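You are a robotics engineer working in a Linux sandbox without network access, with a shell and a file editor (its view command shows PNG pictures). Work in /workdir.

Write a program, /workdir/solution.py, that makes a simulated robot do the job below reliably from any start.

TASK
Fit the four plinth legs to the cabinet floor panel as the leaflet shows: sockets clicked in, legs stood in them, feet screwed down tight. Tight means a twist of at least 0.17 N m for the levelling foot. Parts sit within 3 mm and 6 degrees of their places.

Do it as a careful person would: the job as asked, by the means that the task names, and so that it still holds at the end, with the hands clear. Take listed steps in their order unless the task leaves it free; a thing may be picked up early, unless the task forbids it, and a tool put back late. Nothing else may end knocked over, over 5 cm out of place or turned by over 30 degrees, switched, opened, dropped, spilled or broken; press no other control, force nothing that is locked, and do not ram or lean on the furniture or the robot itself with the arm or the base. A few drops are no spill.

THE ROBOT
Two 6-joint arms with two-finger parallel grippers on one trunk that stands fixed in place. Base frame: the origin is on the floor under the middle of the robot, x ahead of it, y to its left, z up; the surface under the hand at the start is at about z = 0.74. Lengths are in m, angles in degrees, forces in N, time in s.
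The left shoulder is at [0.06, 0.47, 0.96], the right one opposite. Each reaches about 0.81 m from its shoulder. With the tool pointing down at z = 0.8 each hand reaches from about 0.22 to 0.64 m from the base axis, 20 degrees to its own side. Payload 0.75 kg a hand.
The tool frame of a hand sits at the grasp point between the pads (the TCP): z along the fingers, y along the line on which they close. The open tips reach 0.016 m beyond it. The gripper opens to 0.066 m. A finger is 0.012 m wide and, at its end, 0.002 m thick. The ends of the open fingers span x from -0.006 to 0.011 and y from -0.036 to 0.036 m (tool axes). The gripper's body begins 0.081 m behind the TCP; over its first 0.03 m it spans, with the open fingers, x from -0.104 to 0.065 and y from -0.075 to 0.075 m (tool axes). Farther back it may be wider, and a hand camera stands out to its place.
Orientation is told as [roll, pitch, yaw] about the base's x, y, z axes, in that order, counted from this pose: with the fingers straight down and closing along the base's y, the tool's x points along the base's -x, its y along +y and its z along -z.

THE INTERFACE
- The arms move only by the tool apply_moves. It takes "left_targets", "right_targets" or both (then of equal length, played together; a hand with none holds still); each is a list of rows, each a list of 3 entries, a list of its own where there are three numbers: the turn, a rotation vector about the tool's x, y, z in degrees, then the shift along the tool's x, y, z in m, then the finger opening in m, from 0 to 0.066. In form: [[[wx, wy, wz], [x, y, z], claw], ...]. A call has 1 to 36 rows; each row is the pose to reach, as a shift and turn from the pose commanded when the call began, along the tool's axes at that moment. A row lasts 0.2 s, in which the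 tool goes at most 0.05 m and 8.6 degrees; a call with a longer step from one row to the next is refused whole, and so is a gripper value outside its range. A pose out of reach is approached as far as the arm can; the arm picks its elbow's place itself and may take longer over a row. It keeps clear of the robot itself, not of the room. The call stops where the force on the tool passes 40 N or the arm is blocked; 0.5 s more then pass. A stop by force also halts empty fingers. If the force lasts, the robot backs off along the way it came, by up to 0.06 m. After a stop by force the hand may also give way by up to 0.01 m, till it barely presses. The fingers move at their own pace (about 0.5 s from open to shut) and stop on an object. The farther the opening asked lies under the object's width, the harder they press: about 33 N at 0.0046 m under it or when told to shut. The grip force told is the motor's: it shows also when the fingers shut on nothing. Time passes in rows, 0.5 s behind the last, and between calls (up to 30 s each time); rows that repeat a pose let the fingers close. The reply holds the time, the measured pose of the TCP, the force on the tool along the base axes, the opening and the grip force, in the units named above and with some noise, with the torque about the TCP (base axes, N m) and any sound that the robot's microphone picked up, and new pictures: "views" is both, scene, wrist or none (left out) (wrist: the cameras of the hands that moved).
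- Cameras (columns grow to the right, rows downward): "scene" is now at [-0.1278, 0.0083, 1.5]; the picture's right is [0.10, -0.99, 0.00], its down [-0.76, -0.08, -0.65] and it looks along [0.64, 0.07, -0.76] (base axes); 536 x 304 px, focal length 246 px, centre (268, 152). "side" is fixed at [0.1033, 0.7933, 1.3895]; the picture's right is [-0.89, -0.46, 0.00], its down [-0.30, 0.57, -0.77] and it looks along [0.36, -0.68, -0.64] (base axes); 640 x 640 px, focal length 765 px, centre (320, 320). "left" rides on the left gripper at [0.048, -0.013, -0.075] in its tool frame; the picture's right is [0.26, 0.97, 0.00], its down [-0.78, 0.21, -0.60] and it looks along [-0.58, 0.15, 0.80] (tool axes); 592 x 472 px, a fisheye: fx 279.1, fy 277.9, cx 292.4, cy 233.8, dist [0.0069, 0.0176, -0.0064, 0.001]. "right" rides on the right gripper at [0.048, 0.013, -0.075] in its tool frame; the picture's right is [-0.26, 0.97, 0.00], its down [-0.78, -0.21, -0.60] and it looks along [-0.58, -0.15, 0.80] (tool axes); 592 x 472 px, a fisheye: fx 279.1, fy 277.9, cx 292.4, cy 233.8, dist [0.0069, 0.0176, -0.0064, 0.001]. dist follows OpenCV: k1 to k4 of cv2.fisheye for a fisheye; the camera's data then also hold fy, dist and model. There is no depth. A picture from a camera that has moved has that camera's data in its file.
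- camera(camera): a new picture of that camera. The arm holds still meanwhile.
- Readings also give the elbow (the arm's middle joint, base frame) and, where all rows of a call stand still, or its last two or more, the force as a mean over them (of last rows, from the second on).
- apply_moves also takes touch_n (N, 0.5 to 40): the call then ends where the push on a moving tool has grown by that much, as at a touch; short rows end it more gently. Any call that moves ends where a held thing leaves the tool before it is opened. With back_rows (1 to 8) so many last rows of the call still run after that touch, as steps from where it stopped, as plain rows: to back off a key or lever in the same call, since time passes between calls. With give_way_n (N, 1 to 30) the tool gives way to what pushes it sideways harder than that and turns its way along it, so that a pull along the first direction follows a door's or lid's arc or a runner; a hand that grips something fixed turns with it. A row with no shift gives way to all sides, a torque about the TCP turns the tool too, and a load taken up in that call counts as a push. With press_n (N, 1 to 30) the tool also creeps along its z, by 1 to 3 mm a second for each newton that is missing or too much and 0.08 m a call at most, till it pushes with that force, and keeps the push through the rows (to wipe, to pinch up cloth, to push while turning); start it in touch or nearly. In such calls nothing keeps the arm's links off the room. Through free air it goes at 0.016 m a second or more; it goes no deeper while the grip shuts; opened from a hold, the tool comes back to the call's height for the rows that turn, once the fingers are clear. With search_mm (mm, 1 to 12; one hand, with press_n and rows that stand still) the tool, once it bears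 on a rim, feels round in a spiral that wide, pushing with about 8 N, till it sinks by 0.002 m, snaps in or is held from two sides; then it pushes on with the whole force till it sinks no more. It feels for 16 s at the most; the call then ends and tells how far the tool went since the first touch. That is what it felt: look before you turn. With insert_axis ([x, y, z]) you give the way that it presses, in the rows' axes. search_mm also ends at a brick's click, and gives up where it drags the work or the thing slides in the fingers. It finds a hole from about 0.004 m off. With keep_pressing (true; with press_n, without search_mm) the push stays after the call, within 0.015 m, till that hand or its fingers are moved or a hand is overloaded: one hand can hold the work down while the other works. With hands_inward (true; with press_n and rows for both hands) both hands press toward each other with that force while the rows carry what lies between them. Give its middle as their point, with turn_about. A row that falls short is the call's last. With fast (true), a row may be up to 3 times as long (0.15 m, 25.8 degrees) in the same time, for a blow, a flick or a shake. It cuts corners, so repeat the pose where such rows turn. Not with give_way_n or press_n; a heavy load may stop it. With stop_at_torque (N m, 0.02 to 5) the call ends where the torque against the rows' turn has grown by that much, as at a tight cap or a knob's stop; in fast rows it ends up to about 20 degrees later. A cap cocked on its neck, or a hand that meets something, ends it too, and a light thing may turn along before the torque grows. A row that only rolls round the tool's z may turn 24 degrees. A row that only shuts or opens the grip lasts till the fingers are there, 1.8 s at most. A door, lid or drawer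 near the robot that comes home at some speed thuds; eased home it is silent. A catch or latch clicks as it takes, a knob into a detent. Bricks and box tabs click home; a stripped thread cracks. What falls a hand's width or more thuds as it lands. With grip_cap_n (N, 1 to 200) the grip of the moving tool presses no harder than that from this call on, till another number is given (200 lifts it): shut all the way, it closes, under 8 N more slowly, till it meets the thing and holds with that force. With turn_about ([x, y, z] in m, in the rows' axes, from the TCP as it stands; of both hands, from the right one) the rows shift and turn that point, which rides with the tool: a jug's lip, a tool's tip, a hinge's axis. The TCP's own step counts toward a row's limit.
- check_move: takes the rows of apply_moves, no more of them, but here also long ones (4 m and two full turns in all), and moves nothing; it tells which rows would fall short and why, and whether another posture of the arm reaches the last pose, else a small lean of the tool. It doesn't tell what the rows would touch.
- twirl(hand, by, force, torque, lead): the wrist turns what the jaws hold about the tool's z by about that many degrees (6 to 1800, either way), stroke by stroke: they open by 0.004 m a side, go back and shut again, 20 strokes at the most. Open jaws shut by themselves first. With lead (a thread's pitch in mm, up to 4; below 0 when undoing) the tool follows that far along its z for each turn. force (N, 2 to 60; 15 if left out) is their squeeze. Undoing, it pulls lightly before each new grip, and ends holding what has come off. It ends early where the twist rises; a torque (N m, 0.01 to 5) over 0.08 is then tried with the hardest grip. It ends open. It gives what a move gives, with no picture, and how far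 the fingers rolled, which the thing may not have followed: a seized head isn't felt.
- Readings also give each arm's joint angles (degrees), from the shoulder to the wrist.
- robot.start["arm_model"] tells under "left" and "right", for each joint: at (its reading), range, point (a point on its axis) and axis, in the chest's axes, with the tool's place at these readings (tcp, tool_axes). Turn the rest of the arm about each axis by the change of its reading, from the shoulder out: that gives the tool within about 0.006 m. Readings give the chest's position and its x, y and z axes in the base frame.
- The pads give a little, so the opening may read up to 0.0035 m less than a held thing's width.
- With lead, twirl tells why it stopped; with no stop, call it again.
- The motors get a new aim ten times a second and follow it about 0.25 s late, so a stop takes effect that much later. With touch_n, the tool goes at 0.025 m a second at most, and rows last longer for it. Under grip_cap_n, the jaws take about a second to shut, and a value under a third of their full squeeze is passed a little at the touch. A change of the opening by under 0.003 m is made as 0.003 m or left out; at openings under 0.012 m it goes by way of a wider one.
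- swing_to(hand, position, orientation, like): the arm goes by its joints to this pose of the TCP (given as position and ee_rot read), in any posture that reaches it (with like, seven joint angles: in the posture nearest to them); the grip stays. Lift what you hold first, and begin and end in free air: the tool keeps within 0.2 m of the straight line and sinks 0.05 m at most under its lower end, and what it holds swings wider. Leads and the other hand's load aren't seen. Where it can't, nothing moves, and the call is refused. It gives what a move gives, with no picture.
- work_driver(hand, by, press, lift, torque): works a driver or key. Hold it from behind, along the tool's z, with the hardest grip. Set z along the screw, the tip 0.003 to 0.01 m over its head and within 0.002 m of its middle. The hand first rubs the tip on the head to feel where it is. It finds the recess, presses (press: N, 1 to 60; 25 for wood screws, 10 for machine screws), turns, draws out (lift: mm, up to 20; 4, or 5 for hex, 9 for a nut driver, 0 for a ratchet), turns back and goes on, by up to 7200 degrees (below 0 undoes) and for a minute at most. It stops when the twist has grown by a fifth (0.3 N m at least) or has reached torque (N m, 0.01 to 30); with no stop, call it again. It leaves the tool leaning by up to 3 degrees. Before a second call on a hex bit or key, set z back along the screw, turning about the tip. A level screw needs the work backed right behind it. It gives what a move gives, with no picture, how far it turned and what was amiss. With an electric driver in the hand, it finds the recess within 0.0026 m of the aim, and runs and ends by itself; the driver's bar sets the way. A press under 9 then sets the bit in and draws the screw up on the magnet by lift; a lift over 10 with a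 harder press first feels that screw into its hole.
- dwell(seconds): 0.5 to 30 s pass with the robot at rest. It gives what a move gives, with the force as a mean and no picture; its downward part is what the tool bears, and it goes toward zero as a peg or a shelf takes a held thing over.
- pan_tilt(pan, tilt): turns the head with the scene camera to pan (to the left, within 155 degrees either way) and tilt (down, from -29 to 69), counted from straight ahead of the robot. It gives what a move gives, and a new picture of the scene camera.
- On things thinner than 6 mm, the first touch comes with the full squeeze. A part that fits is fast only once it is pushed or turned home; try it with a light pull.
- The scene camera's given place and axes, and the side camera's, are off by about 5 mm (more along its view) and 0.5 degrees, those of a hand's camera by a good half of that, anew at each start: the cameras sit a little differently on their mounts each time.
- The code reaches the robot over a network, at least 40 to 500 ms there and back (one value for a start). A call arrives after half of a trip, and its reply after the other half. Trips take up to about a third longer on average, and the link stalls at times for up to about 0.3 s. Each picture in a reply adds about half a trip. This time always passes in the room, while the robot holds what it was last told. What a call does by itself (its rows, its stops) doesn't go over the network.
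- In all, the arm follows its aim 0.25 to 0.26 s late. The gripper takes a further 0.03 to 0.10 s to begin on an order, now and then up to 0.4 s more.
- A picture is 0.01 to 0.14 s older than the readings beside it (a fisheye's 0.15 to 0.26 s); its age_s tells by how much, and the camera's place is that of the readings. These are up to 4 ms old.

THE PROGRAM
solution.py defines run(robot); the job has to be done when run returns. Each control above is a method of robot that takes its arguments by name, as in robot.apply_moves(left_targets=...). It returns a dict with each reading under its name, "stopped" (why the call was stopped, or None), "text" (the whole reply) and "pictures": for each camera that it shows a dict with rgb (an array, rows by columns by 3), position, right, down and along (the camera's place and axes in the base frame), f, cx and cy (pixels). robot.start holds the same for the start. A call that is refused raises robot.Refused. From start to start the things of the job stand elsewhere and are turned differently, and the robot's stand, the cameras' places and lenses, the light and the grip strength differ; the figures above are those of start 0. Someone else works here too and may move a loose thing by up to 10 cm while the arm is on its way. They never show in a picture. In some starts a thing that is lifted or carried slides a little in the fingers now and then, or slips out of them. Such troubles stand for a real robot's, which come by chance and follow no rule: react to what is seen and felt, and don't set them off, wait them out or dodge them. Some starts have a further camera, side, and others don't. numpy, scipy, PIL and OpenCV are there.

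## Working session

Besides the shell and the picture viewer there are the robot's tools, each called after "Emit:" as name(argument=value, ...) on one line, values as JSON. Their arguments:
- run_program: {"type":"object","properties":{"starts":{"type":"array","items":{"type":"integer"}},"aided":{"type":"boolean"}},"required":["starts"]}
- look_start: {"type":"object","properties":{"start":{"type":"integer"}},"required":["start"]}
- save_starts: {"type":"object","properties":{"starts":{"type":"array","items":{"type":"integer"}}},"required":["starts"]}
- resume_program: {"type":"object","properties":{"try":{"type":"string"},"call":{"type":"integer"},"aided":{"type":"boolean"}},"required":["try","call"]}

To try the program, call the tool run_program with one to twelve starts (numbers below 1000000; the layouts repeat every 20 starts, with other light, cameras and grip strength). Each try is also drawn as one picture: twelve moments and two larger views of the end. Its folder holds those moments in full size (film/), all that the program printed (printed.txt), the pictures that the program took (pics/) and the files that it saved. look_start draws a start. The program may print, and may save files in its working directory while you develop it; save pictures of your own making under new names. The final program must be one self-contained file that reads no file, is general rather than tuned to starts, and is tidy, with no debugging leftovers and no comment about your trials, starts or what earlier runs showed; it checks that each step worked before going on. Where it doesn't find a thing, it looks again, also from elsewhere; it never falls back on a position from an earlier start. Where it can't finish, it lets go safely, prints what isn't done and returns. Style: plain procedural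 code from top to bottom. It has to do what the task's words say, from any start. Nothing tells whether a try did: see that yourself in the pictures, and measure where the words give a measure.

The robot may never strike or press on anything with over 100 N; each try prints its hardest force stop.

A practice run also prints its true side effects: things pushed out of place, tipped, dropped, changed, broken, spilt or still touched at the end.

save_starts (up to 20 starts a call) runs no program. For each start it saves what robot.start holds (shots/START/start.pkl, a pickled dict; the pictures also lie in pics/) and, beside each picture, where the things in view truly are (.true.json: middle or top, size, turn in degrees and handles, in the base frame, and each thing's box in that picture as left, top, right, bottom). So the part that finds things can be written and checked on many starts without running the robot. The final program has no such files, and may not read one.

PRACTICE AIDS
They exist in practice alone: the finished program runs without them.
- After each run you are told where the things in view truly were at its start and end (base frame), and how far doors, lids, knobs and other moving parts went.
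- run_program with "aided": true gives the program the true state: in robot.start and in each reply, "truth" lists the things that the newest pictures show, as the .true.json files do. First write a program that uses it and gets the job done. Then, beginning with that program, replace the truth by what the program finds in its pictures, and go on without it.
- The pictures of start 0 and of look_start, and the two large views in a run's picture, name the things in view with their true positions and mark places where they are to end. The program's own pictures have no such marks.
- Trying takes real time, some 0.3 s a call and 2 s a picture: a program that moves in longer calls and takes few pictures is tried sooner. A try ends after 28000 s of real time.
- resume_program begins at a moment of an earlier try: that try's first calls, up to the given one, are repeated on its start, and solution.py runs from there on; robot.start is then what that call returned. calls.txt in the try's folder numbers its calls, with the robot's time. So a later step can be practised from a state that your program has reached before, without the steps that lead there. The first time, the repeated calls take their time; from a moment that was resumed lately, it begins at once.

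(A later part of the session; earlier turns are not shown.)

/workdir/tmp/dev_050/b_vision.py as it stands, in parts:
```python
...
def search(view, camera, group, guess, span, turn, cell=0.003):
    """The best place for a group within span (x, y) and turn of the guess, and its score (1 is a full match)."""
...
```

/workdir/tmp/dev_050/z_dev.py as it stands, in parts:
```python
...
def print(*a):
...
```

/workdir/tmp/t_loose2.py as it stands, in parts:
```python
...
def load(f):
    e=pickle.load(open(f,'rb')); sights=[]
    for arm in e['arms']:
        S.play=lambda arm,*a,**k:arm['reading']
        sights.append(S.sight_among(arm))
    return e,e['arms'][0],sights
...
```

```bash
cd /workdir && sed -n '/^ 10[0-9] R/,/^ 13[0-9] /p' runs/051_start3/trace.txt | cut -c1-260 | head -30; python3 - <<'E'
import pickle
L=pickle.load(open('/workdir/runs/051_start3/log.pkl','rb'))
for i in range(112,130):
    n,k,r=L[i]
    print(i,n,{a:b for a,b in k.items() if 'targets' not in a}, r.get('time'), r.get('right_position'), r.get('right_force'), r.get('right_grip_width'), r.get('heard'))
    for x in r.get('truth') or []:
        if 'panel' in x['name'] or 'socket' in x['name']: print('      ',x['name'],x['centre'],x['yaw'],x['tilt'])
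print(L[120][2]['text'])
E
```

```text
 106 R  held socket [0.8 -0.2 -0.7] [0.3 -0.1 -0.3] 41 1.00 1 36.00 
 106 R  find panel <473.8 37.7 yaw -4.9> 146 1.00 1 trim [0.0 -0.0 -0.1] 
 110 R  held socket [0.0 -0.0 -0.0] [-0.1 0.0 -0.0] 41 1.00 1 36.00 
 110 R  find panel <472.6 37.4 yaw -4.9> 143 1.00 1 trim [0.1 0.2 0.5] 
 117 R   at <0.4 0.7 10.1 yaw 0.1>
 118 R    move 8 [0.0 0.0 0.0] [7, [-0.004, 0.003, 1.0]] -> [378.4 -109.5 781.1] [-0.1 0.2 -5.4] F [-2.2 -4.9 11.1] g 36.00 
 118 R   gap -9.90 <1.2 0.3 1.1 yaw 0.0 lean 0.1>
 119 R    move 10 [0.0 0.0 0.0] [20, [-0.004, 0.003, 1.0]] -> [378.4 -109.7 780.1] [-0.1 0.2 -5.4] F [-3.3 -7.2 19.0] g 36.00 heard: snap
 120 R    move 10 [0.0 0.0 0.0] [5, [-0.004, 0.003, 1.0]] -> [379.8 -110.2 781.0] [-0.1 -0.0 -5.4] F [0.5 1.0 1.4] g 35.60 stopped in row 8 (right hand): the force on the tool passed its limit at 107 N (the readings are from after the stop)
 125 R  find panel <474.7 36.5 yaw -5.2> 244 1.00 1 trim [0.0 0.0 0.5] 
 125 R  seated socket <0.4 -0.0 -1.4 yaw -0.2 lean 0.8> 61 0.97 
 125 -    truth leg socket [0.37, -0.104, 0.767] -95.00 0 [0.747, 0.786]
 131 L  find panel <480.3 59.9 yaw -2.9> 278 0.99 1 trim [-0.0 0.0 0.6] 
112 apply_moves {'views': 'none'} 168.9 [0.3705, -0.1089, 0.8058] [-1.0, -0.8, -1.0] 0.036 None
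       cabinet floor panel [0.463, 0.045, 0.749] -94.0 0
       leg socket [0.386, 0.438, 0.776] -79.0 0
       leg socket [0.37, -0.103, 0.793] -94.0 1
       leg socket [0.392, 0.205, 0.767] -94.0 0
       leg socket [0.431, -0.384, 0.776] -83.0 0
113 apply_moves {'views': 'none'} 170.1 [0.3716, -0.1072, 0.8047] [-0.6, -1.3, 0.5] 0.036 None
       cabinet floor panel [0.463, 0.045, 0.749] -94.0 0
       leg socket [0.386, 0.438, 0.776] -79.0 0
       leg socket [0.371, -0.101, 0.792] -94.0 1
       leg socket [0.392, 0.205, 0.767] -94.0 0
       leg socket [0.431, -0.384, 0.776] -83.0 0
114 apply_moves {'views': 'none'} 171.2 [0.3698, -0.1096, 0.7957] [-0.7, -0.4, 0.2] 0.036 None
       cabinet floor panel [0.463, 0.045, 0.749] -94.0 0
       leg socket [0.386, 0.438, 0.776] -79.0 0
       leg socket [0.369, -0.104, 0.782] -94.0 0
       leg socket [0.392, 0.205, 0.767] -94.0 0
       leg socket [0.431, -0.384, 0.776] -83.0 0
115 apply_moves {'views': 'none'} 172.5 [0.3703, -0.1091, 0.7942] [0.6, -0.3, 0.4] 0.036 None
       cabinet floor panel [0.463, 0.045, 0.749] -94.0 0
       leg socket [0.386, 0.438, 0.776] -79.0 0
       leg socket [0.369, -0.103, 0.781] -94.0 0
       leg socket [0.392, 0.205, 0.767] -94.0 0
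       leg socket [0.431, -0.384, 0.776] -83.0 0
116 apply_moves {'views': 'none'} 173.6 [0.37, -0.1093, 0.7913] [-0.6, -0.4, 0.7] 0.036 None
       cabinet floor panel [0.463, 0.045, 0.749] -94.0 0
       leg socket [0.386, 0.438, 0.776] -79.0 0
       leg socket [0.369, -0.103, 0.778] -94.0 0
       leg socket [0.392, 0.205, 0.767] -94.0 0
       leg socket [0.431, -0.384, 0.776] -83.0 0
117 apply_moves {'views': 'none'} 174.7 [0.3704, -0.1091, 0.7899] [-0.3, -1.1, 1.1] 0.036 None
       cabinet floor panel [0.463, 0.045, 0.749] -94.0 0
       leg socket [0.386, 0.438, 0.776] -79.0 0
       leg socket [0.369, -0.103, 0.776] -94.0 0
       leg socket [0.392, 0.205, 0.767] -94.0 0
       leg socket [0.431, -0.384, 0.776] -83.0 0
118 apply_moves {'views': 'none', 'press_n': 7, 'insert_axis': [-0.004, 0.003, 1.0]} 177.0 [0.3712, -0.1096, 0.7809] [-2.2, -4.9, 11.1] 0.036 None
       cabinet floor panel [0.463, 0.045, 0.749] -94.0 0
       leg socket [0.386, 0.438, 0.776] -79.0 0
       leg socket [0.37, -0.103, 0.768] -94.0 1
       leg socket [0.392, 0.205, 0.767] -94.0 0
       leg socket [0.431, -0.384, 0.776] -83.0 0
119 apply_moves {'views': 'none', 'press_n': 20, 'insert_axis': [-0.004, 0.003, 1.0]} 179.8 [0.3711, -0.1098, 0.7799] [-3.3, -7.2, 19.0] 0.036 snap
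       cabinet floor panel [0.463, 0.045, 0.749] -94.0 0
       leg socket [0.386, 0.438, 0.776] -79.0 0
       leg socket [0.37, -0.104, 0.767] -94.0 0
       leg socket [0.392, 0.205, 0.767] -94.0 0
       leg socket [0.431, -0.384, 0.776] -83.0 0
120 apply_moves {'views': 'none', 'press_n': 5, 'insert_axis': [-0.004, 0.003, 1.0]} 181.9 [0.3725, -0.1103, 0.7807] [0.5, 1.0, 1.4] 0.0356 None
       cabinet floor panel [0.464, 0.044, 0.749] -94.0 0
       leg socket [0.386, 0.438, 0.776] -79.0 0
       leg socket [0.37, -0.104, 0.767] -94.0 0
       leg socket [0.394, 0.205, 0.767] -95.0 0
       leg socket [0.431, -0.384, 0.776] -83.0 0
121 apply_moves {'views': 'none'} 183.7 [0.3716, -0.1104, 0.7805] [0.1, 0.8, 0.1] 0.0656 None
       cabinet floor panel [0.464, 0.044, 0.749] -94.0 0
       leg socket [0.386, 0.438, 0.776] -79.0 0
       leg socket [0.37, -0.104, 0.767] -95.0 0
       leg socket [0.394, 0.205, 0.767] -95.0 0
       leg socket [0.431, -0.384, 0.776] -83.0 0
122 apply_moves {'views': 'none'} 184.8 [0.3696, -0.113, 0.7844] [0.8, 1.5, -1.3] 0.0656 None
       cabinet floor panel [0.464, 0.044, 0.749] -94.0 0
       leg socket [0.386, 0.438, 0.776] -79.0 0
       leg socket [0.37, -0.104, 0.767] -95.0 0
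       leg socket [0.394, 0.205, 0.767] -95.0 0
       leg socket [0.431, -0.384, 0.776] -83.0 0
123 apply_moves {'views': 'none'} 185.9 [0.3718, -0.1125, 0.8088] [1.0, 0.0, -2.1] 0.0656 None
       cabinet floor panel [0.464, 0.044, 0.749] -94.0 0
       leg socket [0.386, 0.438, 0.776] -79.0 0
       leg socket [0.37, -0.104, 0.767] -95.0 0
       leg socket [0.394, 0.205, 0.767] -95.0 0
       leg socket [0.431, -0.384, 0.776] -83.0 0
124 apply_moves {'views': 'none'} 187.0 [0.373, -0.111, 0.8408] [-0.5, 0.7, -1.6] 0.0656 None
       cabinet floor panel [0.464, 0.044, 0.749] -94.0 0
       leg socket [0.386, 0.438, 0.776] -79.0 0
       leg socket [0.37, -0.104, 0.767] -95.0 0
       leg socket [0.394, 0.205, 0.767] -95.0 0
       leg socket [0.431, -0.384, 0.776] -83.0 0
125 apply_moves {'views': 'wrist'} 188.2 [0.3731, -0.1108, 0.8412] [-0.5, -0.1, -1.2] 0.0656 None
       cabinet floor panel [0.464, 0.044, 0.749] -94.0 0
       leg socket [0.386, 0.438, 0.776] -79.0 0
       leg socket [0.37, -0.104, 0.767] -95.0 0
       leg socket [0.394, 0.205, 0.767] -95.0 0
       leg socket [0.431, -0.384, 0.776] -83.0 0
126 apply_moves {'views': 'none'} 190.3 [0.3728, -0.1099, 1.0033] [0.1, -0.1, -1.5] 0.0656 None
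       cabinet floor panel [0.464, 0.044, 0.749] -94.0 0
       leg socket [0.386, 0.438, 0.776] -79.0 0
       leg socket [0.37, -0.104, 0.767] -95.0 0
       leg socket [0.394, 0.205, 0.767] -95.0 0
       leg socket [0.431, -0.384, 0.776] -83.0 0
127 apply_moves {'views': 'none'} 193.7 [0.2609, -0.4971, 1.0198] [2.1, 0.1, 1.1] 0.0656 None
       cabinet floor panel [0.464, 0.044, 0.749] -94.0 0
       leg socket [0.386, 0.438, 0.776] -79.0 0
       leg socket [0.37, -0.104, 0.767] -95.0 0
       leg socket [0.394, 0.205, 0.767] -95.0 0
       leg socket [0.431, -0.384, 0.776] -83.0 0
128 apply_moves {'views': 'none'} 194.8 [0.2635, -0.4949, 1.0196] [0.4, -0.5, 1.1] 0.0656 None
       cabinet floor panel [0.464, 0.044, 0.749] -94.0 0
       leg socket [0.386, 0.438, 0.776] -79.0 0
       leg socket [0.37, -0.104, 0.767] -95.0 0
       leg socket [0.394, 0.205, 0.767] -95.0 0
       leg socket [0.431, -0.384, 0.776] -83.0 0
129 apply_moves {'views': 'none'} 197.7 [0.2635, -0.4946, 1.0195] [0.1, 0.1, 0.4] 0.0656 None
       cabinet floor panel [0.464, 0.044, 0.749] -94.0 0
       leg socket [0.386, 0.438, 0.776] -79.0 0
       leg socket [0.37, -0.104, 0.767] -95.0 0
       leg socket [0.394, 0.205, 0.767] -95.0 0
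       leg socket [0.431, -0.384, 0.776] -83.0 0
time: 181.9
left_position: [0.2633, 0.4846, 1.02]
left_ee_rot: [-5.0, 1.5, 2.4]
left_force: [0.0, -0.9, -0.1]
left_mean force: [-0.02, -0.16, 0.32]
left_moment: [0.01, -0.01, 0.03]
left_grip_width: 0.0656
left_gripper_force: 0.1
left_joint angles: [-8.8, -27.9, 0.0, 124.4, 4.8, 85.6, -6.9]
left_elbow: [-0.027, 0.4569, 1.2529]
right_position: [0.3725, -0.1103, 0.7807]
right_ee_rot: [-0.3, 2.0, -6.5]
right_force: [0.5, 1.0, 1.4]
right_mean force: [-1.94, -3.14, 10.24]
right_moment: [-0.06, 0.03, -0.08]
right_grip_width: 0.0356
right_gripper_force: 33.1
right_joint angles: [48.4, 39.4, 0.0, 85.9, 1.7, 56.1, 53.9]
right_elbow: [0.217, -0.2929, 1.1541]
right joints allow a turn about the tool's z of: [120.0, -230.0]
chest position: [0.0, 0.0, 0.96]
chest axes: [[1.0, 0.0, 0.0], [0.0, 1.0, 0.0], [0.0, 0.0, 1.0]]
head pan, tilt: [0.0, 50.0]
stops so far: 1, the hardest at 107 N
stopped in row 8 (right hand): the force on the tool passed its limit at 107 N (the readings are from after the stop); the commanded pose is now the measured one
```

```bash
cd /workdir && grep -H "passed its limit\|blocked" runs/*/trace.txt runs/*/printed.txt 2>/dev/null | sed 's/(the readings.*//; s/stopped in row/row/; s/the force on the tool passed its limit/F/' | cut -c6-230 | head -60
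```

```text
011_start3/trace.txt:  54 L    move 5 [0.0 0.0 0.0]  -> [407.1 220.4 779.6] [-0.0 -0.4 -2.3] F [-0.5 0.3 -0.5] g 51.20 stops so far: 1, the hardest at 46 N | row 1 (left hand): F at 46 N 
012_start0/trace.txt: 829 L    move 7 [-17.3 19.3 21.5]  -> [345.8 5.2 776.7] [-0.5 -20.8 8.0] F [-0.9 -1.6 3.9] g 64.40 row 7 (left hand): F at 40 N 
033_start31/trace.txt: 119 R    move 10 [0.0 0.0 0.0] [30, [-0.009, 0.001, 1.0]] -> [414.2 -79.3 779.7] [0.5 1.2 -3.0] F [-3.9 0.3 0.4] g 38.60 row 10 (right hand): F at 44 N 
037_start57/trace.txt: 860 L    move 6 [-14.7 25.0 7.2]  -> [408.4 -8.7 768.2] [-1.0 -0.1 -14.2] F [1.7 -2.4 -0.1] g 65.90 row 6 (left hand): the arm was blocked (hand on something outside)
044_start1027/trace.txt:  80 L    move 10 [0.0 0.0 0.0] [5, [-0.005, -0.002, 1.0]] -> [460.0 187.2 781.7] [-1.2 -0.4 -0.2] F [3.0 -3.6 -4.0] g 36.00 row 9 (left hand): F at 69 N 
044_start1027/trace.txt: 845 L    move 4 [-15.8 3.8 2.9]  -> [359.3 72.2 765.3] [0.0 0.1 -16.6] F [-1.0 0.8 2.8] g 64.20 row 4 (left hand): F at 41 N 
046_start107/trace.txt: 857 L    move 4 [-16.0 6.2 4.1]  -> [352.8 86.5 764.6] [-0.0 -0.2 -16.3] F [0.4 -1.2 -0.2] g 64.60 row 4 (left hand): F at 40 N 
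049_start0/trace.txt: 687 L    move 2 [6.7 0.8 10.0]  -> [383.0 210.1 808.4] [31.2 -31.9 86.7] F [0.9 -2.4 1.6] g 32.00 row 2 (left hand): F at 43 N 
049_start0/trace.txt: 689 L    move 2 [12.0 1.9 17.6]  -> [383.8 209.7 807.6] [30.8 -32.1 86.7] F [1.7 -2.7 1.1] g 32.00 row 2 (left hand): F at 44 N 
051_start3/trace.txt: 120 R    move 10 [0.0 0.0 0.0] [5, [-0.004, 0.003, 1.0]] -> [379.8 -110.2 781.0] [-0.1 -0.0 -5.4] F [0.5 1.0 1.4] g 35.60 row 8 (right hand): F at 107 N 
014_start13/printed.txt:4 1 1121.3 [0.3459, 0.1867, 0.8968] [0.0, -0.3, -0.8] 0.039 thud row 6 (left hand): F at 43 N 
022_start13/printed.txt:11 1125.7 None row 4 (left hand): F at 118 N 
023_start13/printed.txt:4 1110.8 None row 10 (left hand): F at 51 N 
024_start13/printed.txt:5 1121.3 thud, thud row 7 (left hand): F at 65 N 
026_start13/printed.txt:59 1225.9 None row 4 (left hand): F at 40 N 
028_start13/printed.txt:1 1.5 541.0 thud, thud row 9 (left hand): F at 52 N 
029_start13/printed.txt:27 1.0 234.8 None row 9 (left hand): F at 123 N 
031_start33/printed.txt:yaw -3 [] [('left', [], [-1.0, 4.9], [-0.5, 4.3]), ('right', [(6, 'row 26 (right hand): F at 47 N (', None)], [-0.3, 7.9], [6.0, 0.2])]
```

```bash
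cd /workdir && ls runs | cut -d_ -f1 | uniq -c | tr '\n' ';' | sed 's/  */ /g'; echo; for r in 028 029 030 031 032 036 039 040 041 042 043 044 045; do d=$(ls -d runs/${r}_* | head -1); echo "== $r"; head -c 420 $d/printed.txt; echo; done
```

```text
 1 003; 1 004; 3 005; 3 006; 1 007; 1 008; 1 009; 2 010; 2 011; 6 012; 1 013; 1 014; 1 015; 1 016; 1 017; 1 018; 1 019; 1 020; 1 021; 1 022; 1 023; 1 024; 1 025; 1 026; 1 027; 1 028; 1 029; 2 030; 10 031; 1 032; 12 033; 12 034; 10 035; 2 036; 12 037; 12 038; 12 044; 6 045; 12 046; 3 047; 3 048; 3 049; 12 050; 4 051;
== 028
1 1.5 541.0 thud, thud stopped in row 9 (left hand): the force on the tool passed its limit at 52 N (the readings are from after the stop); the commanded pose is now the measured one
1.0 [350.4, 189.4, 847.5] [-0.9, -0.3, 2.3] [0.11, 0.1, 0.0] [2.1, -19.1, -6.8] 0.0326
7 [350.8, 189.2, 847.6] [-1.9, 2.4, 6.7] [0.11, -0.01, 0.02] [2.0, -19.5, -6.8] 0.0326
1.5 [349.9, 187.4, 849.4] [-0.1, 0.4, -0.6] [-0.04, 0.02, -0.05
== 029
27 1.0 234.8 None stopped in row 9 (left hand): the force on the tool passed its limit at 123 N (the readings are from after the stop); the commanded pose is now the measured one
2.0 [468.6, 198.2, 779.6] [-0.6, 1.5, 2.6] [0.28, 0.01, 0.04] [0.7, -1.2, -8.6] 0.0358
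7 [468.7, 198.2, 779.5] [-4.3, 2.4, 9.7] [0.42, 0.2, 0.02] [0.7, -1.2, -8.6] 0.0358
1.0 [458.4, 195.4, 779.1] [-1.1, -0.6, -4.0] [0.15, -0.27, -0.07] [0.9
== 030
yaw -3 [] [('left', [], [-0.6, 4.0], [-0.3, 6.5]), ('right', [(7, '', None)], [1.5, 8.0], [0.6, 0.3])]

== 031
yaw 9 [] [('left', [], [-0.6, 7.8], [-0.8, 4.9]), ('right', [], [-0.9, 5.4], [-0.7, 6.3])]

== 032
{'stopped': None, 'text': "left hand would fall short: row 1 (row 1: the arm would meet the robot's body; short by 0.039 m and 4.0 degrees; no clear posture reaches the last pose from here; it does with the tool turned by [0.0, 30.0, 0.0] degrees about the base axes)", 'left hand would fall short': "row 1 (row 1: the arm would meet the robot's body; short by 0.039 m and 4.0 degrees; no clear posture reaches the last 
== 036
0.0 10 -0.04 panel [-1. -1.] -1 tools [array([-21.3,  -3.1,   0. ]), array([-18.3,  -8.2,  -0.1])] [5.7, 1.6, 11.8] [10.0, 4.2, 8.9] None None
0.0 18 0.04 panel [ 1. -1.] 0 tools [array([26.9, -6.7, -0.1]), array([30.6, 17.1, -0.4])] [-13.4, 4.2, 17.8] [-10.0, -5.4, 17.5] None None
0.0 25 -0.04 panel [0. 0.] 0 tools [array([-3.1,  0.7,  0.9]), array([-4.9, -1.8,  0.7])] [10.6, 2.7, 21.8] [11.8, 4.8, 25.4] None None
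0
== 039

== 040

== 041

== 042

== 043

== 044
Done: four sockets are clicked in, four legs stand in them and four feet are tight.

== 045
{'stopped': None, 'text': 'left hand would fall short: row 3 (row 3: joint 5 at its end (1 is at the shoulder); short by 0.149 m and 64.0 degrees; no clear posture reaches the last pose from here)', 'left hand would fall short': 'row 3 (row 3: joint 5 at its end (1 is at the shoulder); short by 0.149 m and 64.0 degrees; no clear posture reaches the last pose from here)', 'truth': [{'name': 'cabinet floor panel', 'cenls: cannot access 'runs/039_*': No such file or directory
head: cannot open '/printed.txt' for reading: No such file or directory
ls: cannot access 'runs/040_*': No such file or directory
head: cannot open '/printed.txt' for reading: No such file or directory
ls: cannot access 'runs/041_*': No such file or directory
head: cannot open '/printed.txt' for reading: No such file or directory
ls: cannot access 'runs/042_*': No such file or directory
head: cannot open '/printed.txt' for reading: No such file or directory
ls: cannot access 'runs/043_*': No such file or directory
head: cannot open '/printed.txt' for reading: No such file or directory
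```

```bash
cd /workdir && ls -t tmp/*.py | head -40 | tr '\n' ' '; d=$(ls -d runs/031_* | head -1); tail -45 $d/solution.py
```

```text
tmp/t_plan.py tmp/e60.py tmp/t_loose2.py tmp/e56.py tmp/e55.py tmp/e54.py tmp/e53.py tmp/e52.py tmp/v_loose.py tmp/t_loose.py tmp/e51.py tmp/v_scene.py tmp/v_drops.py tmp/e50.py tmp/edit8.py tmp/t_foot.py tmp/t_mount.py tmp/edit7.py tmp/t_push.py tmp/edit6.py tmp/edit5.py tmp/t_cams.py tmp/edit4.py tmp/t_cast.py tmp/edit3.py tmp/edit2.py tmp/edit1.py tmp/prof.py tmp/sol_037.py tmp/sub.py tmp/t_rack.py tmp/rect.py tmp/drag.py tmp/probe3.py tmp/base.py tmp/probe2.py tmp/t1.py tmp/d_task_012.py tmp/tab.py tmp/probe.py                             [0.003] * 3 + [0.3] * 3, (24, 16, 8, 4, 2), [])
    if share > 0.7:
        arm["mount"] = mount(x)
    return share > 0.7


def solve_offsets(arm, looks, panel):
    """The joint offsets and the panel's place that explain the looks, each a reading and the panel as seen."""
    def misfit(x):
        place = panel @ flat(x[7] / 100, x[8] / 100, 0, x[9])
        errors = [x / (*OFFSET_SPREAD, 10, 10, 20)]
        for reading, seen in looks:
            error = inv(offset_pose(arm, reading, x[:7])) @ place @ inv(seen) @ inv(arm["mount"])
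            errors += [error[:3, 3] / 0.0015, turn_of(error) / 0.4]
        return np.concatenate(errors)

    solved = least_squares(misfit, np.zeros(10))
    x = solved.x
    return x[:7], panel @ flat(x[7] / 100, x[8] / 100, 0, x[9]), float(np.abs(solved.fun[10:]).max())

def run(robot):
    t=[x for x in robot.start["truth"] if "panel" in x["name"]][0]
    lf=[x["yaw"] for x in robot.start["truth"] if "leaflet" in x["name"]]
    panel=flat(*t["centre"][:2],PANEL_Z,wrap(t["yaw"]+90,180))
    arms=[make_arm(robot,h) for h in HANDS]
    for a in arms: park(a)
    res=[]
    for arm in arms:
        h=arm["hand"]
        arm["opening"]=0.0
        spot=tool_at(panel@flat(-0.075,SIDE[h]*0.125,0),0.04)
        travel(arm,spot,0.96)
        play(arm,still_rows(arm,14),press_n=5)
        play(arm,still_rows(arm,10),press_n=5)
        ev=[]; fs=[]
        for i in range(24):
            d=-0.011 if i%2==0 else 0.011
            p0=np.array(arm["reading"][h+"_position"])
            r=play(arm,[[[0,0,0],[0.001*math.sin(k/36*2*math.pi*(1+i%3)),0,d*k/36],0.0] for k in range(1,37)])
            fs.append(r[h+"_force"][2])
            if r["stopped"] or r.get("heard") or norm(np.array(r[h+"_position"])-p0)>0.006:
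                ev.append((i,(r["stopped"] or "")[:80],r.get("heard"))); break
        res.append((h,ev,fs[:2],fs[-2:]))
        park(arm)
    print("yaw",round(yaw_of(panel)),lf,res)
```

```bash
cd /workdir && for d in runs/030_* runs/031_*; do echo "$d $(cat $d/printed.txt | cut -c1-210)"; done; python3 - <<'E'
import glob,re,numpy as np
# panel jumps between the last look before a part goes in and the look that checks it
rows=[]
for d in sorted(glob.glob('/workdir/runs/0[345]*_start*')):
    try: T=open(d+'/trace.txt').read().split('\n')
    except: continue
    last=None; pend=None; n=0
    for l in T:
        m=re.search(r'^ *(\d+) ([LR])  find panel <(\S+) (\S+) yaw (\S+)>',l)
        if m and 'FAILED' not in l:
            cur=(m[2],np.array([float(m[3]),float(m[4]),float(m[5])]))
            if pend is not None and pend[0]==cur[0]:
                rows.append((d.split('/')[-1],n,pend[1][2],np.hypot(*(cur[1]-pend[1])[:2]),cur[1][2]-pend[1][2],stop)); 
            pend=None; last=cur
        elif '  at <' in l and last: pend=last; stop=''
        elif ' seated ' in l: n+=1
        elif pend is not None and ('passed its limit' in l or 'thud' in l): stop+=re.sub(r'.*(at \d+ N|thud).*',r'\1',l)
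print(len(rows), len({r[0] for r in rows}))
near=[r for r in rows if r[1]<2]; rest=[r for r in rows if r[1]>=2]
for name,R in (('first two',near),('later',rest)):
    print(name,len(R),'aligned',sum(-9<r[2]<5 for r in R))
    for r in R:
        if r[5] or abs(r[4])>1.5 or r[3]>7: print('   ',r[0],r[1],'yaw',r[2],'jump %.1f %.1f'%(r[3],r[4]),r[5])
E
```

```text
runs/030_start13 yaw -3 [] [('left', [], [-0.6, 4.0], [-0.3, 6.5]), ('right', [(7, '', None)], [1.5, 8.0], [0.6, 0.3])]
runs/030_start5 yaw -6 [] [('left', [], [-0.4, 6.0], [-0.1, 5.7]), ('right', [], [-0.9, 7.2], [-0.3, 6.3])]
runs/031_start0 yaw 9 [] [('left', [], [-0.6, 7.8], [-0.8, 4.9]), ('right', [], [-0.9, 5.4], [-0.7, 6.3])]
runs/031_start1 yaw 9 [] [('left', [], [-0.6, 7.2], [-0.4, 5.6]), ('right', [], [-0.2, 6.0], [-0.6, 6.6])]
runs/031_start2 yaw -2 [] [('left', [], [0.0, 6.6], [-0.1, 8.2]), ('right', [], [0.4, 7.0], [-1.1, 7.0])]
runs/031_start3 yaw -4 [] [('left', [], [-0.8, 8.4], [-0.8, 5.7]), ('right', [], [-0.5, 6.3], [-0.3, 5.4])]
runs/031_start33 yaw -3 [] [('left', [], [-1.0, 4.9], [-0.5, 4.3]), ('right', [(6, 'stopped in row 26 (right hand): the force on the tool passed its limit at 47 N (', None)], [-0.3, 7.9], [6.0, 0.2])]
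runs/031_start4 yaw -5 [] [('left', [], [-1.1, 7.0], [-0.4, 7.7]), ('right', [], [-0.3, 7.3], [-0.9, 7.5])]
runs/031_start6 yaw -11 [] [('left', [], [-1.4, 8.5], [-0.5, 6.3]), ('right', [], [-1.5, 7.9], [-0.4, 5.0])]
runs/031_start7 yaw -2 [] [('left', [], [-1.0, 7.1], [1.0, 5.3]), ('right', [], [-0.3, 8.9], [0.0, 7.3])]
runs/031_start8 yaw -8 [] [('left', [], [-0.8, 7.5], [-0.2, 5.4]), ('right', [], [-0.2, 5.5], [-0.4, 6.4])]
runs/031_start9 yaw 1 [] [('left', [], [-0.6, 7.1], [-1.0, 4.8]), ('right', [], [0.2, 7.5], [-0.5, 7.7])]
854 81
first two 179 aligned 133
    033_start31 1 yaw -5.8 jump 56.3 13.9 at 44 N
    037_start50 1 yaw -2.6 jump 34.8 12.1 
    044_start1027 0 yaw -0.8 jump 4.8 1.5 at 69 N
    051_start3 1 yaw -4.9 jump 2.3 -0.3 at 107 N
later 675 aligned 55
    033_start22 11 yaw -3.1 jump 7.1 0.6 thud
    033_start24 11 yaw -5.3 jump 107.6 10.7 thud
    033_start27 10 yaw -0.5 jump 10.1 0.4 
    033_start27 11 yaw -2.0 jump 15.8 -7.2 thud
    033_start28 10 yaw -8.9 jump 10.2 0.5 
    037_start49 11 yaw -14.3 jump 13.8 -0.4 
    037_start53 10 yaw -13.5 jump 8.1 -0.3 
    037_start53 11 yaw -13.0 jump 9.3 0.2 
    038_start61 10 yaw -14.3 jump 8.4 -0.6 
    038_start64 11 yaw -12.5 jump 7.7 0.2 
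    038_start67 10 yaw -14.9 jump 8.7 0.2 
    044_start1039 10 yaw -13.8 jump 7.6 0.1 
    044_start1071 10 yaw -13.4 jump 7.8 -0.4 
```

```bash
cd /workdir && python3 - <<'E'
import glob,json,numpy as np
seen={}
for f in sorted(glob.glob('shots/*/**/*.true.json',recursive=True)):
    s=int(f.split('/')[1])%20
    d=json.load(open(f)); d=d if isinstance(d,list) else d.get('things',d)
    for t in d:
        key=t['name']+('' if 'rack' not in t['name'] else 'L' if t['centre'][1]>0 else 'R')
        seen.setdefault(s,{})[key]=t
names=set(k for v in seen.values() for k in v); print(names)
for s,v in sorted(seen.items()):
    p=v['cabinet floor panel']; l=v.get('leaflet')
    if l:
        a=np.radians(p['yaw']+90); d=np.array(l['centre'][:2])-p['centre'][:2]
        print(s,p['yaw']+90, 'leaflet rel', round(d@[np.cos(a),np.sin(a)],3), round(d@[-np.sin(a),np.cos(a)],3), l['yaw']+90, l.get('size'), l.get('tilt'))
    else: print(s,p['yaw']+90)
E
```

```text
{'parts rackR', 'leaflet', 'levelling foot', 'leg socket', 'parts rackL', 'cabinet floor panel', 'plinth leg'}
0 9.0
1 9.0
2 -2.0
3 -4.0
4 -5.0
5 -6.0
6 -11.0
7 -2.0
8 -8.0
9 1.0
10 -2.0
11 -5.0
12 5.0
13 -3.0
14 8.0
15 8.0 leaflet rel 0.32 0.043 8.0 [0.42, 0.193, 0.265] 0
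16 2.0
17 -3.0
18 1.0
19 -2.0
```

View /workdir/start0/pics/000_side.png

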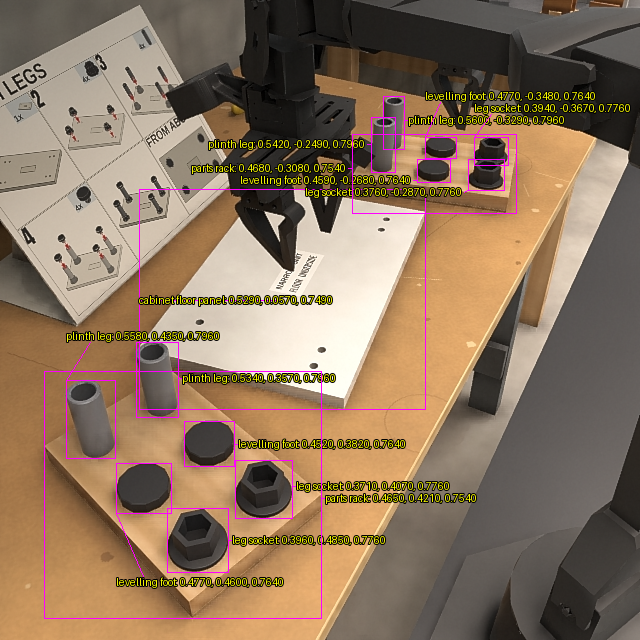

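```bash
cd /workdir && python3 - <<'E'
import glob,pickle,numpy as np
out={}
for d in sorted(glob.glob('runs/0*_start*')):
    try: L=pickle.load(open(d+'/log.pkl','rb'))
    except: continue
    if not isinstance(L[0],tuple) or not L[0][2].get('truth'): continue
    P=[t for t in L[0][2]['truth'] if 'panel' in t['name']]
    lf=[t for n,k,r in L for t in (r.get('truth') or []) if 'leaflet' in t['name']]
    if not P or not lf: continue
    p=P[0]; a=np.radians(p['yaw']+90); l=lf[0]; dd=np.array(l['centre'][:2])-p['centre'][:2]
    s=int(d.split('start')[1])%20
    out.setdefault(s,[]).append((d[5:],p['centre'][0],p['yaw']+90,round(dd@[np.cos(a),np.sin(a)],3),round(dd@[-np.sin(a),np.cos(a)],3),l['yaw']+90,l['size'],(np.array(lf[-1]['centre'])-l['centre']).round(3).tolist()))
for s in sorted(out): print(s,out[s][-1], max(np.abs(o[-1]).max() for o in out[s]))
E
```

```text
0 ('051_start0', 0.529, 9.0, np.float64(0.311), np.float64(-0.035), 3.0, [0.42, 0.193, 0.265], [0.0, 0.0, 0.0]) 0.001
1 ('033_start21', 0.505, 9.0, np.float64(0.28), np.float64(-0.076), 1.0, [0.42, 0.193, 0.265], [0.0, 0.0, 0.0]) 0.0
2 ('044_start1062', 0.506, -2.0, np.float64(0.319), np.float64(0.021), 6.0, [0.42, 0.193, 0.265], [0.0, 0.0, 0.0]) 0.0
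3 ('051_start3', 0.463, -4.0, np.float64(0.352), np.float64(0.062), -8.0, [0.42, 0.193, 0.265], [0.0, 0.0, 0.0]) 0.0
4 ('044_start1004', 0.481, -5.0, np.float64(0.35), np.float64(0.021), 5.0, [0.42, 0.193, 0.265], [0.0, 0.0, 0.0]) 0.0
5 ('051_start5', 0.5, -6.0, np.float64(0.317), np.float64(0.102), 17.0, [0.42, 0.193, 0.265], [0.0, 0.0, 0.0]) 0.0
6 ('033_start26', 0.468, -11.0, np.float64(0.297), np.float64(0.091), -6.0, [0.42, 0.193, 0.265], [0.0, 0.0, 0.0]) 0.0
7 ('044_start1067', 0.53, -2.0, np.float64(0.288), np.float64(-0.022), -6.0, [0.42, 0.193, 0.265], [0.0, 0.0, 0.0]) 0.0
8 ('033_start28', 0.48, -8.0, np.float64(0.314), np.float64(0.15), 1.0, [0.42, 0.193, 0.265], [0.0, 0.0, 0.0]) 0.0
9 ('051_start9', 0.472, 1.0, np.float64(0.302), np.float64(-0.009), -3.0, [0.42, 0.193, 0.265], [0.0, 0.0, 0.0]) 0.0
10 ('044_start1090', 0.467, -2.0, np.float64(0.315), np.float64(-0.061), 2.0, [0.42, 0.193, 0.265], [0.0, 0.0, 0.0]) 0.0
11 ('044_start1071', 0.526, -5.0, np.float64(0.293), np.float64(0.076), -7.0, [0.42, 0.193, 0.265], [0.0, 0.0, 0.0]) 0.0
12 ('045_start12', 0.471, 5.0, np.float64(0.329), np.float64(-0.024), -9.0, [0.42, 0.193, 0.265], [0.0, 0.0, 0.0]) 0.0
13 ('037_start53', 0.542, -3.0, np.float64(0.3), np.float64(0.081), -2.0, [0.42, 0.193, 0.265], [0.0, 0.0, 0.0]) 0.0
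14 ('045_start14', 0.507, 8.0, np.float64(0.348), np.float64(0.027), -11.0, [0.42, 0.193, 0.265], [0.0, 0.0, 0.0]) 0.0
15 ('037_start55', 0.501, 8.0, np.float64(0.32), np.float64(0.044), 8.0, [0.42, 0.193, 0.265], [0.0, 0.0, 0.0]) 0.0
17 ('044_start1057', 0.532, -3.0, np.float64(0.264), np.float64(0.11), -3.0, [0.42, 0.193, 0.265], [0.0, 0.0, 0.0]) 0.021
19 ('044_start1039', 0.478, -2.0, np.float64(0.358), np.float64(-0.01), 3.0, [0.42, 0.193, 0.265], [0.0, 0.0, 0.0]) 0.0
```

```bash
cd /workdir && cat tmp/tab.py | head -40; ls shots | head -30 | tr '\n' ' '; python3 tmp/tab.py 2>&1 | head -30
```

```text
import pickle,cv2,numpy as np,json,glob,sys
exec(open('tmp/base.py').read())
sys.path.insert(0,'dev'); from mont import mont
ims=[]
for s in range(20):
    st=pickle.load(open(f'shots/{s}/start.pkl','rb')); p=st['pictures']['scene']
    v=make_view(p); cam=stated_pose(p)
    g=np.moveaxis(np.mgrid[0:500,0:800,0:1],0,-1)[:,:,0]*(-0.002,-0.002,0)+(1.1,0.8,0.74)
    sp=pixels(v,carry(inv(cam),g)); im=sample(p['rgb'].astype(np.float32),sp).astype(np.uint8)
    w=sample(v['colours']['wood'],sp)
    pts=[]
    for j in range(220,580,4):
        col=w[380:460,j]; k=np.where((col[:-1]>0)&(col[1:]<=0))[0]
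        if len(k): k=k[-1]; pts.append((0.8-0.002*j,1.1-0.002*(380+k+col[k]/(col[k]-col[k+1]))))
    pts=np.array(pts); ok=np.ones(len(pts),bool)
    for tol in (0.02,0.008,0.004,0.003):
        c=np.polyfit(pts[ok,0],pts[ok,1],1); ok=np.abs(np.polyval(c,pts[:,0])-pts[:,1])<tol
    t=json.load(open(glob.glob(f'shots/{s}/pics/*scene*.true.json')[0])); t=t if isinstance(t,list) else [v for v in t.values() if isinstance(v,list) and v and isinstance(v[0],dict)][0]
    py=[x for x in t if 'panel' in x['name']]
    print(s,'edge x %.3f yaw %.1f'%(c[1],-np.degrees(np.arctan(c[0]))),ok.sum(),'panel',[x.get('yaw') for x in py])
    ims.append(im[...,::-1])
mont([ims[i] for i in (13,0,5,2,7,3)],2,'tmp/m.png',0.8,[13,0,5,2,7,3])
0 1 10 1000 1001 1002 1003 1004 1005 1006 1007 1008 1009 1010 1011 1012 1013 1014 1015 1016 1017 1018 1019 1020 1021 1022 1023 1024 1025 1026 0 edge x 0.259 yaw 0.4 90 panel [-81.0]
1 edge x 0.259 yaw 0.3 89 panel [-81.0]
2 edge x 0.235 yaw -0.4 88 panel [-92.0]
3 edge x 0.240 yaw -0.0 85 panel [-94.0]
4 edge x 0.232 yaw -0.1 83 panel [-95.0]
5 edge x 0.249 yaw 0.4 88 panel [-96.0]
6 edge x 0.252 yaw 0.9 90 panel [-101.0]
7 edge x 0.241 yaw 0.3 85 panel [-92.0]
8 edge x 0.240 yaw -0.4 89 panel [-98.0]
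9 edge x 0.242 yaw -0.3 90 panel [-89.0]
10 edge x 0.243 yaw -0.5 87 panel [-92.0]
11 edge x 0.253 yaw 0.6 90 panel [-95.0]
12 edge x 0.242 yaw -0.1 81 panel [-85.0]
13 edge x 0.244 yaw 0.5 89 panel [-93.0]
14 edge x 0.247 yaw -0.7 89 panel [-82.0]
15 edge x 0.236 yaw 0.4 89 panel [-82.0]
16 edge x 0.249 yaw 0.4 87 panel [-88.0]
17 edge x 0.246 yaw 0.5 86 panel [-93.0]
18 edge x 0.237 yaw -0.5 86 panel [-89.0]
19 edge x 0.242 yaw -0.1 89 panel [-92.0]
```

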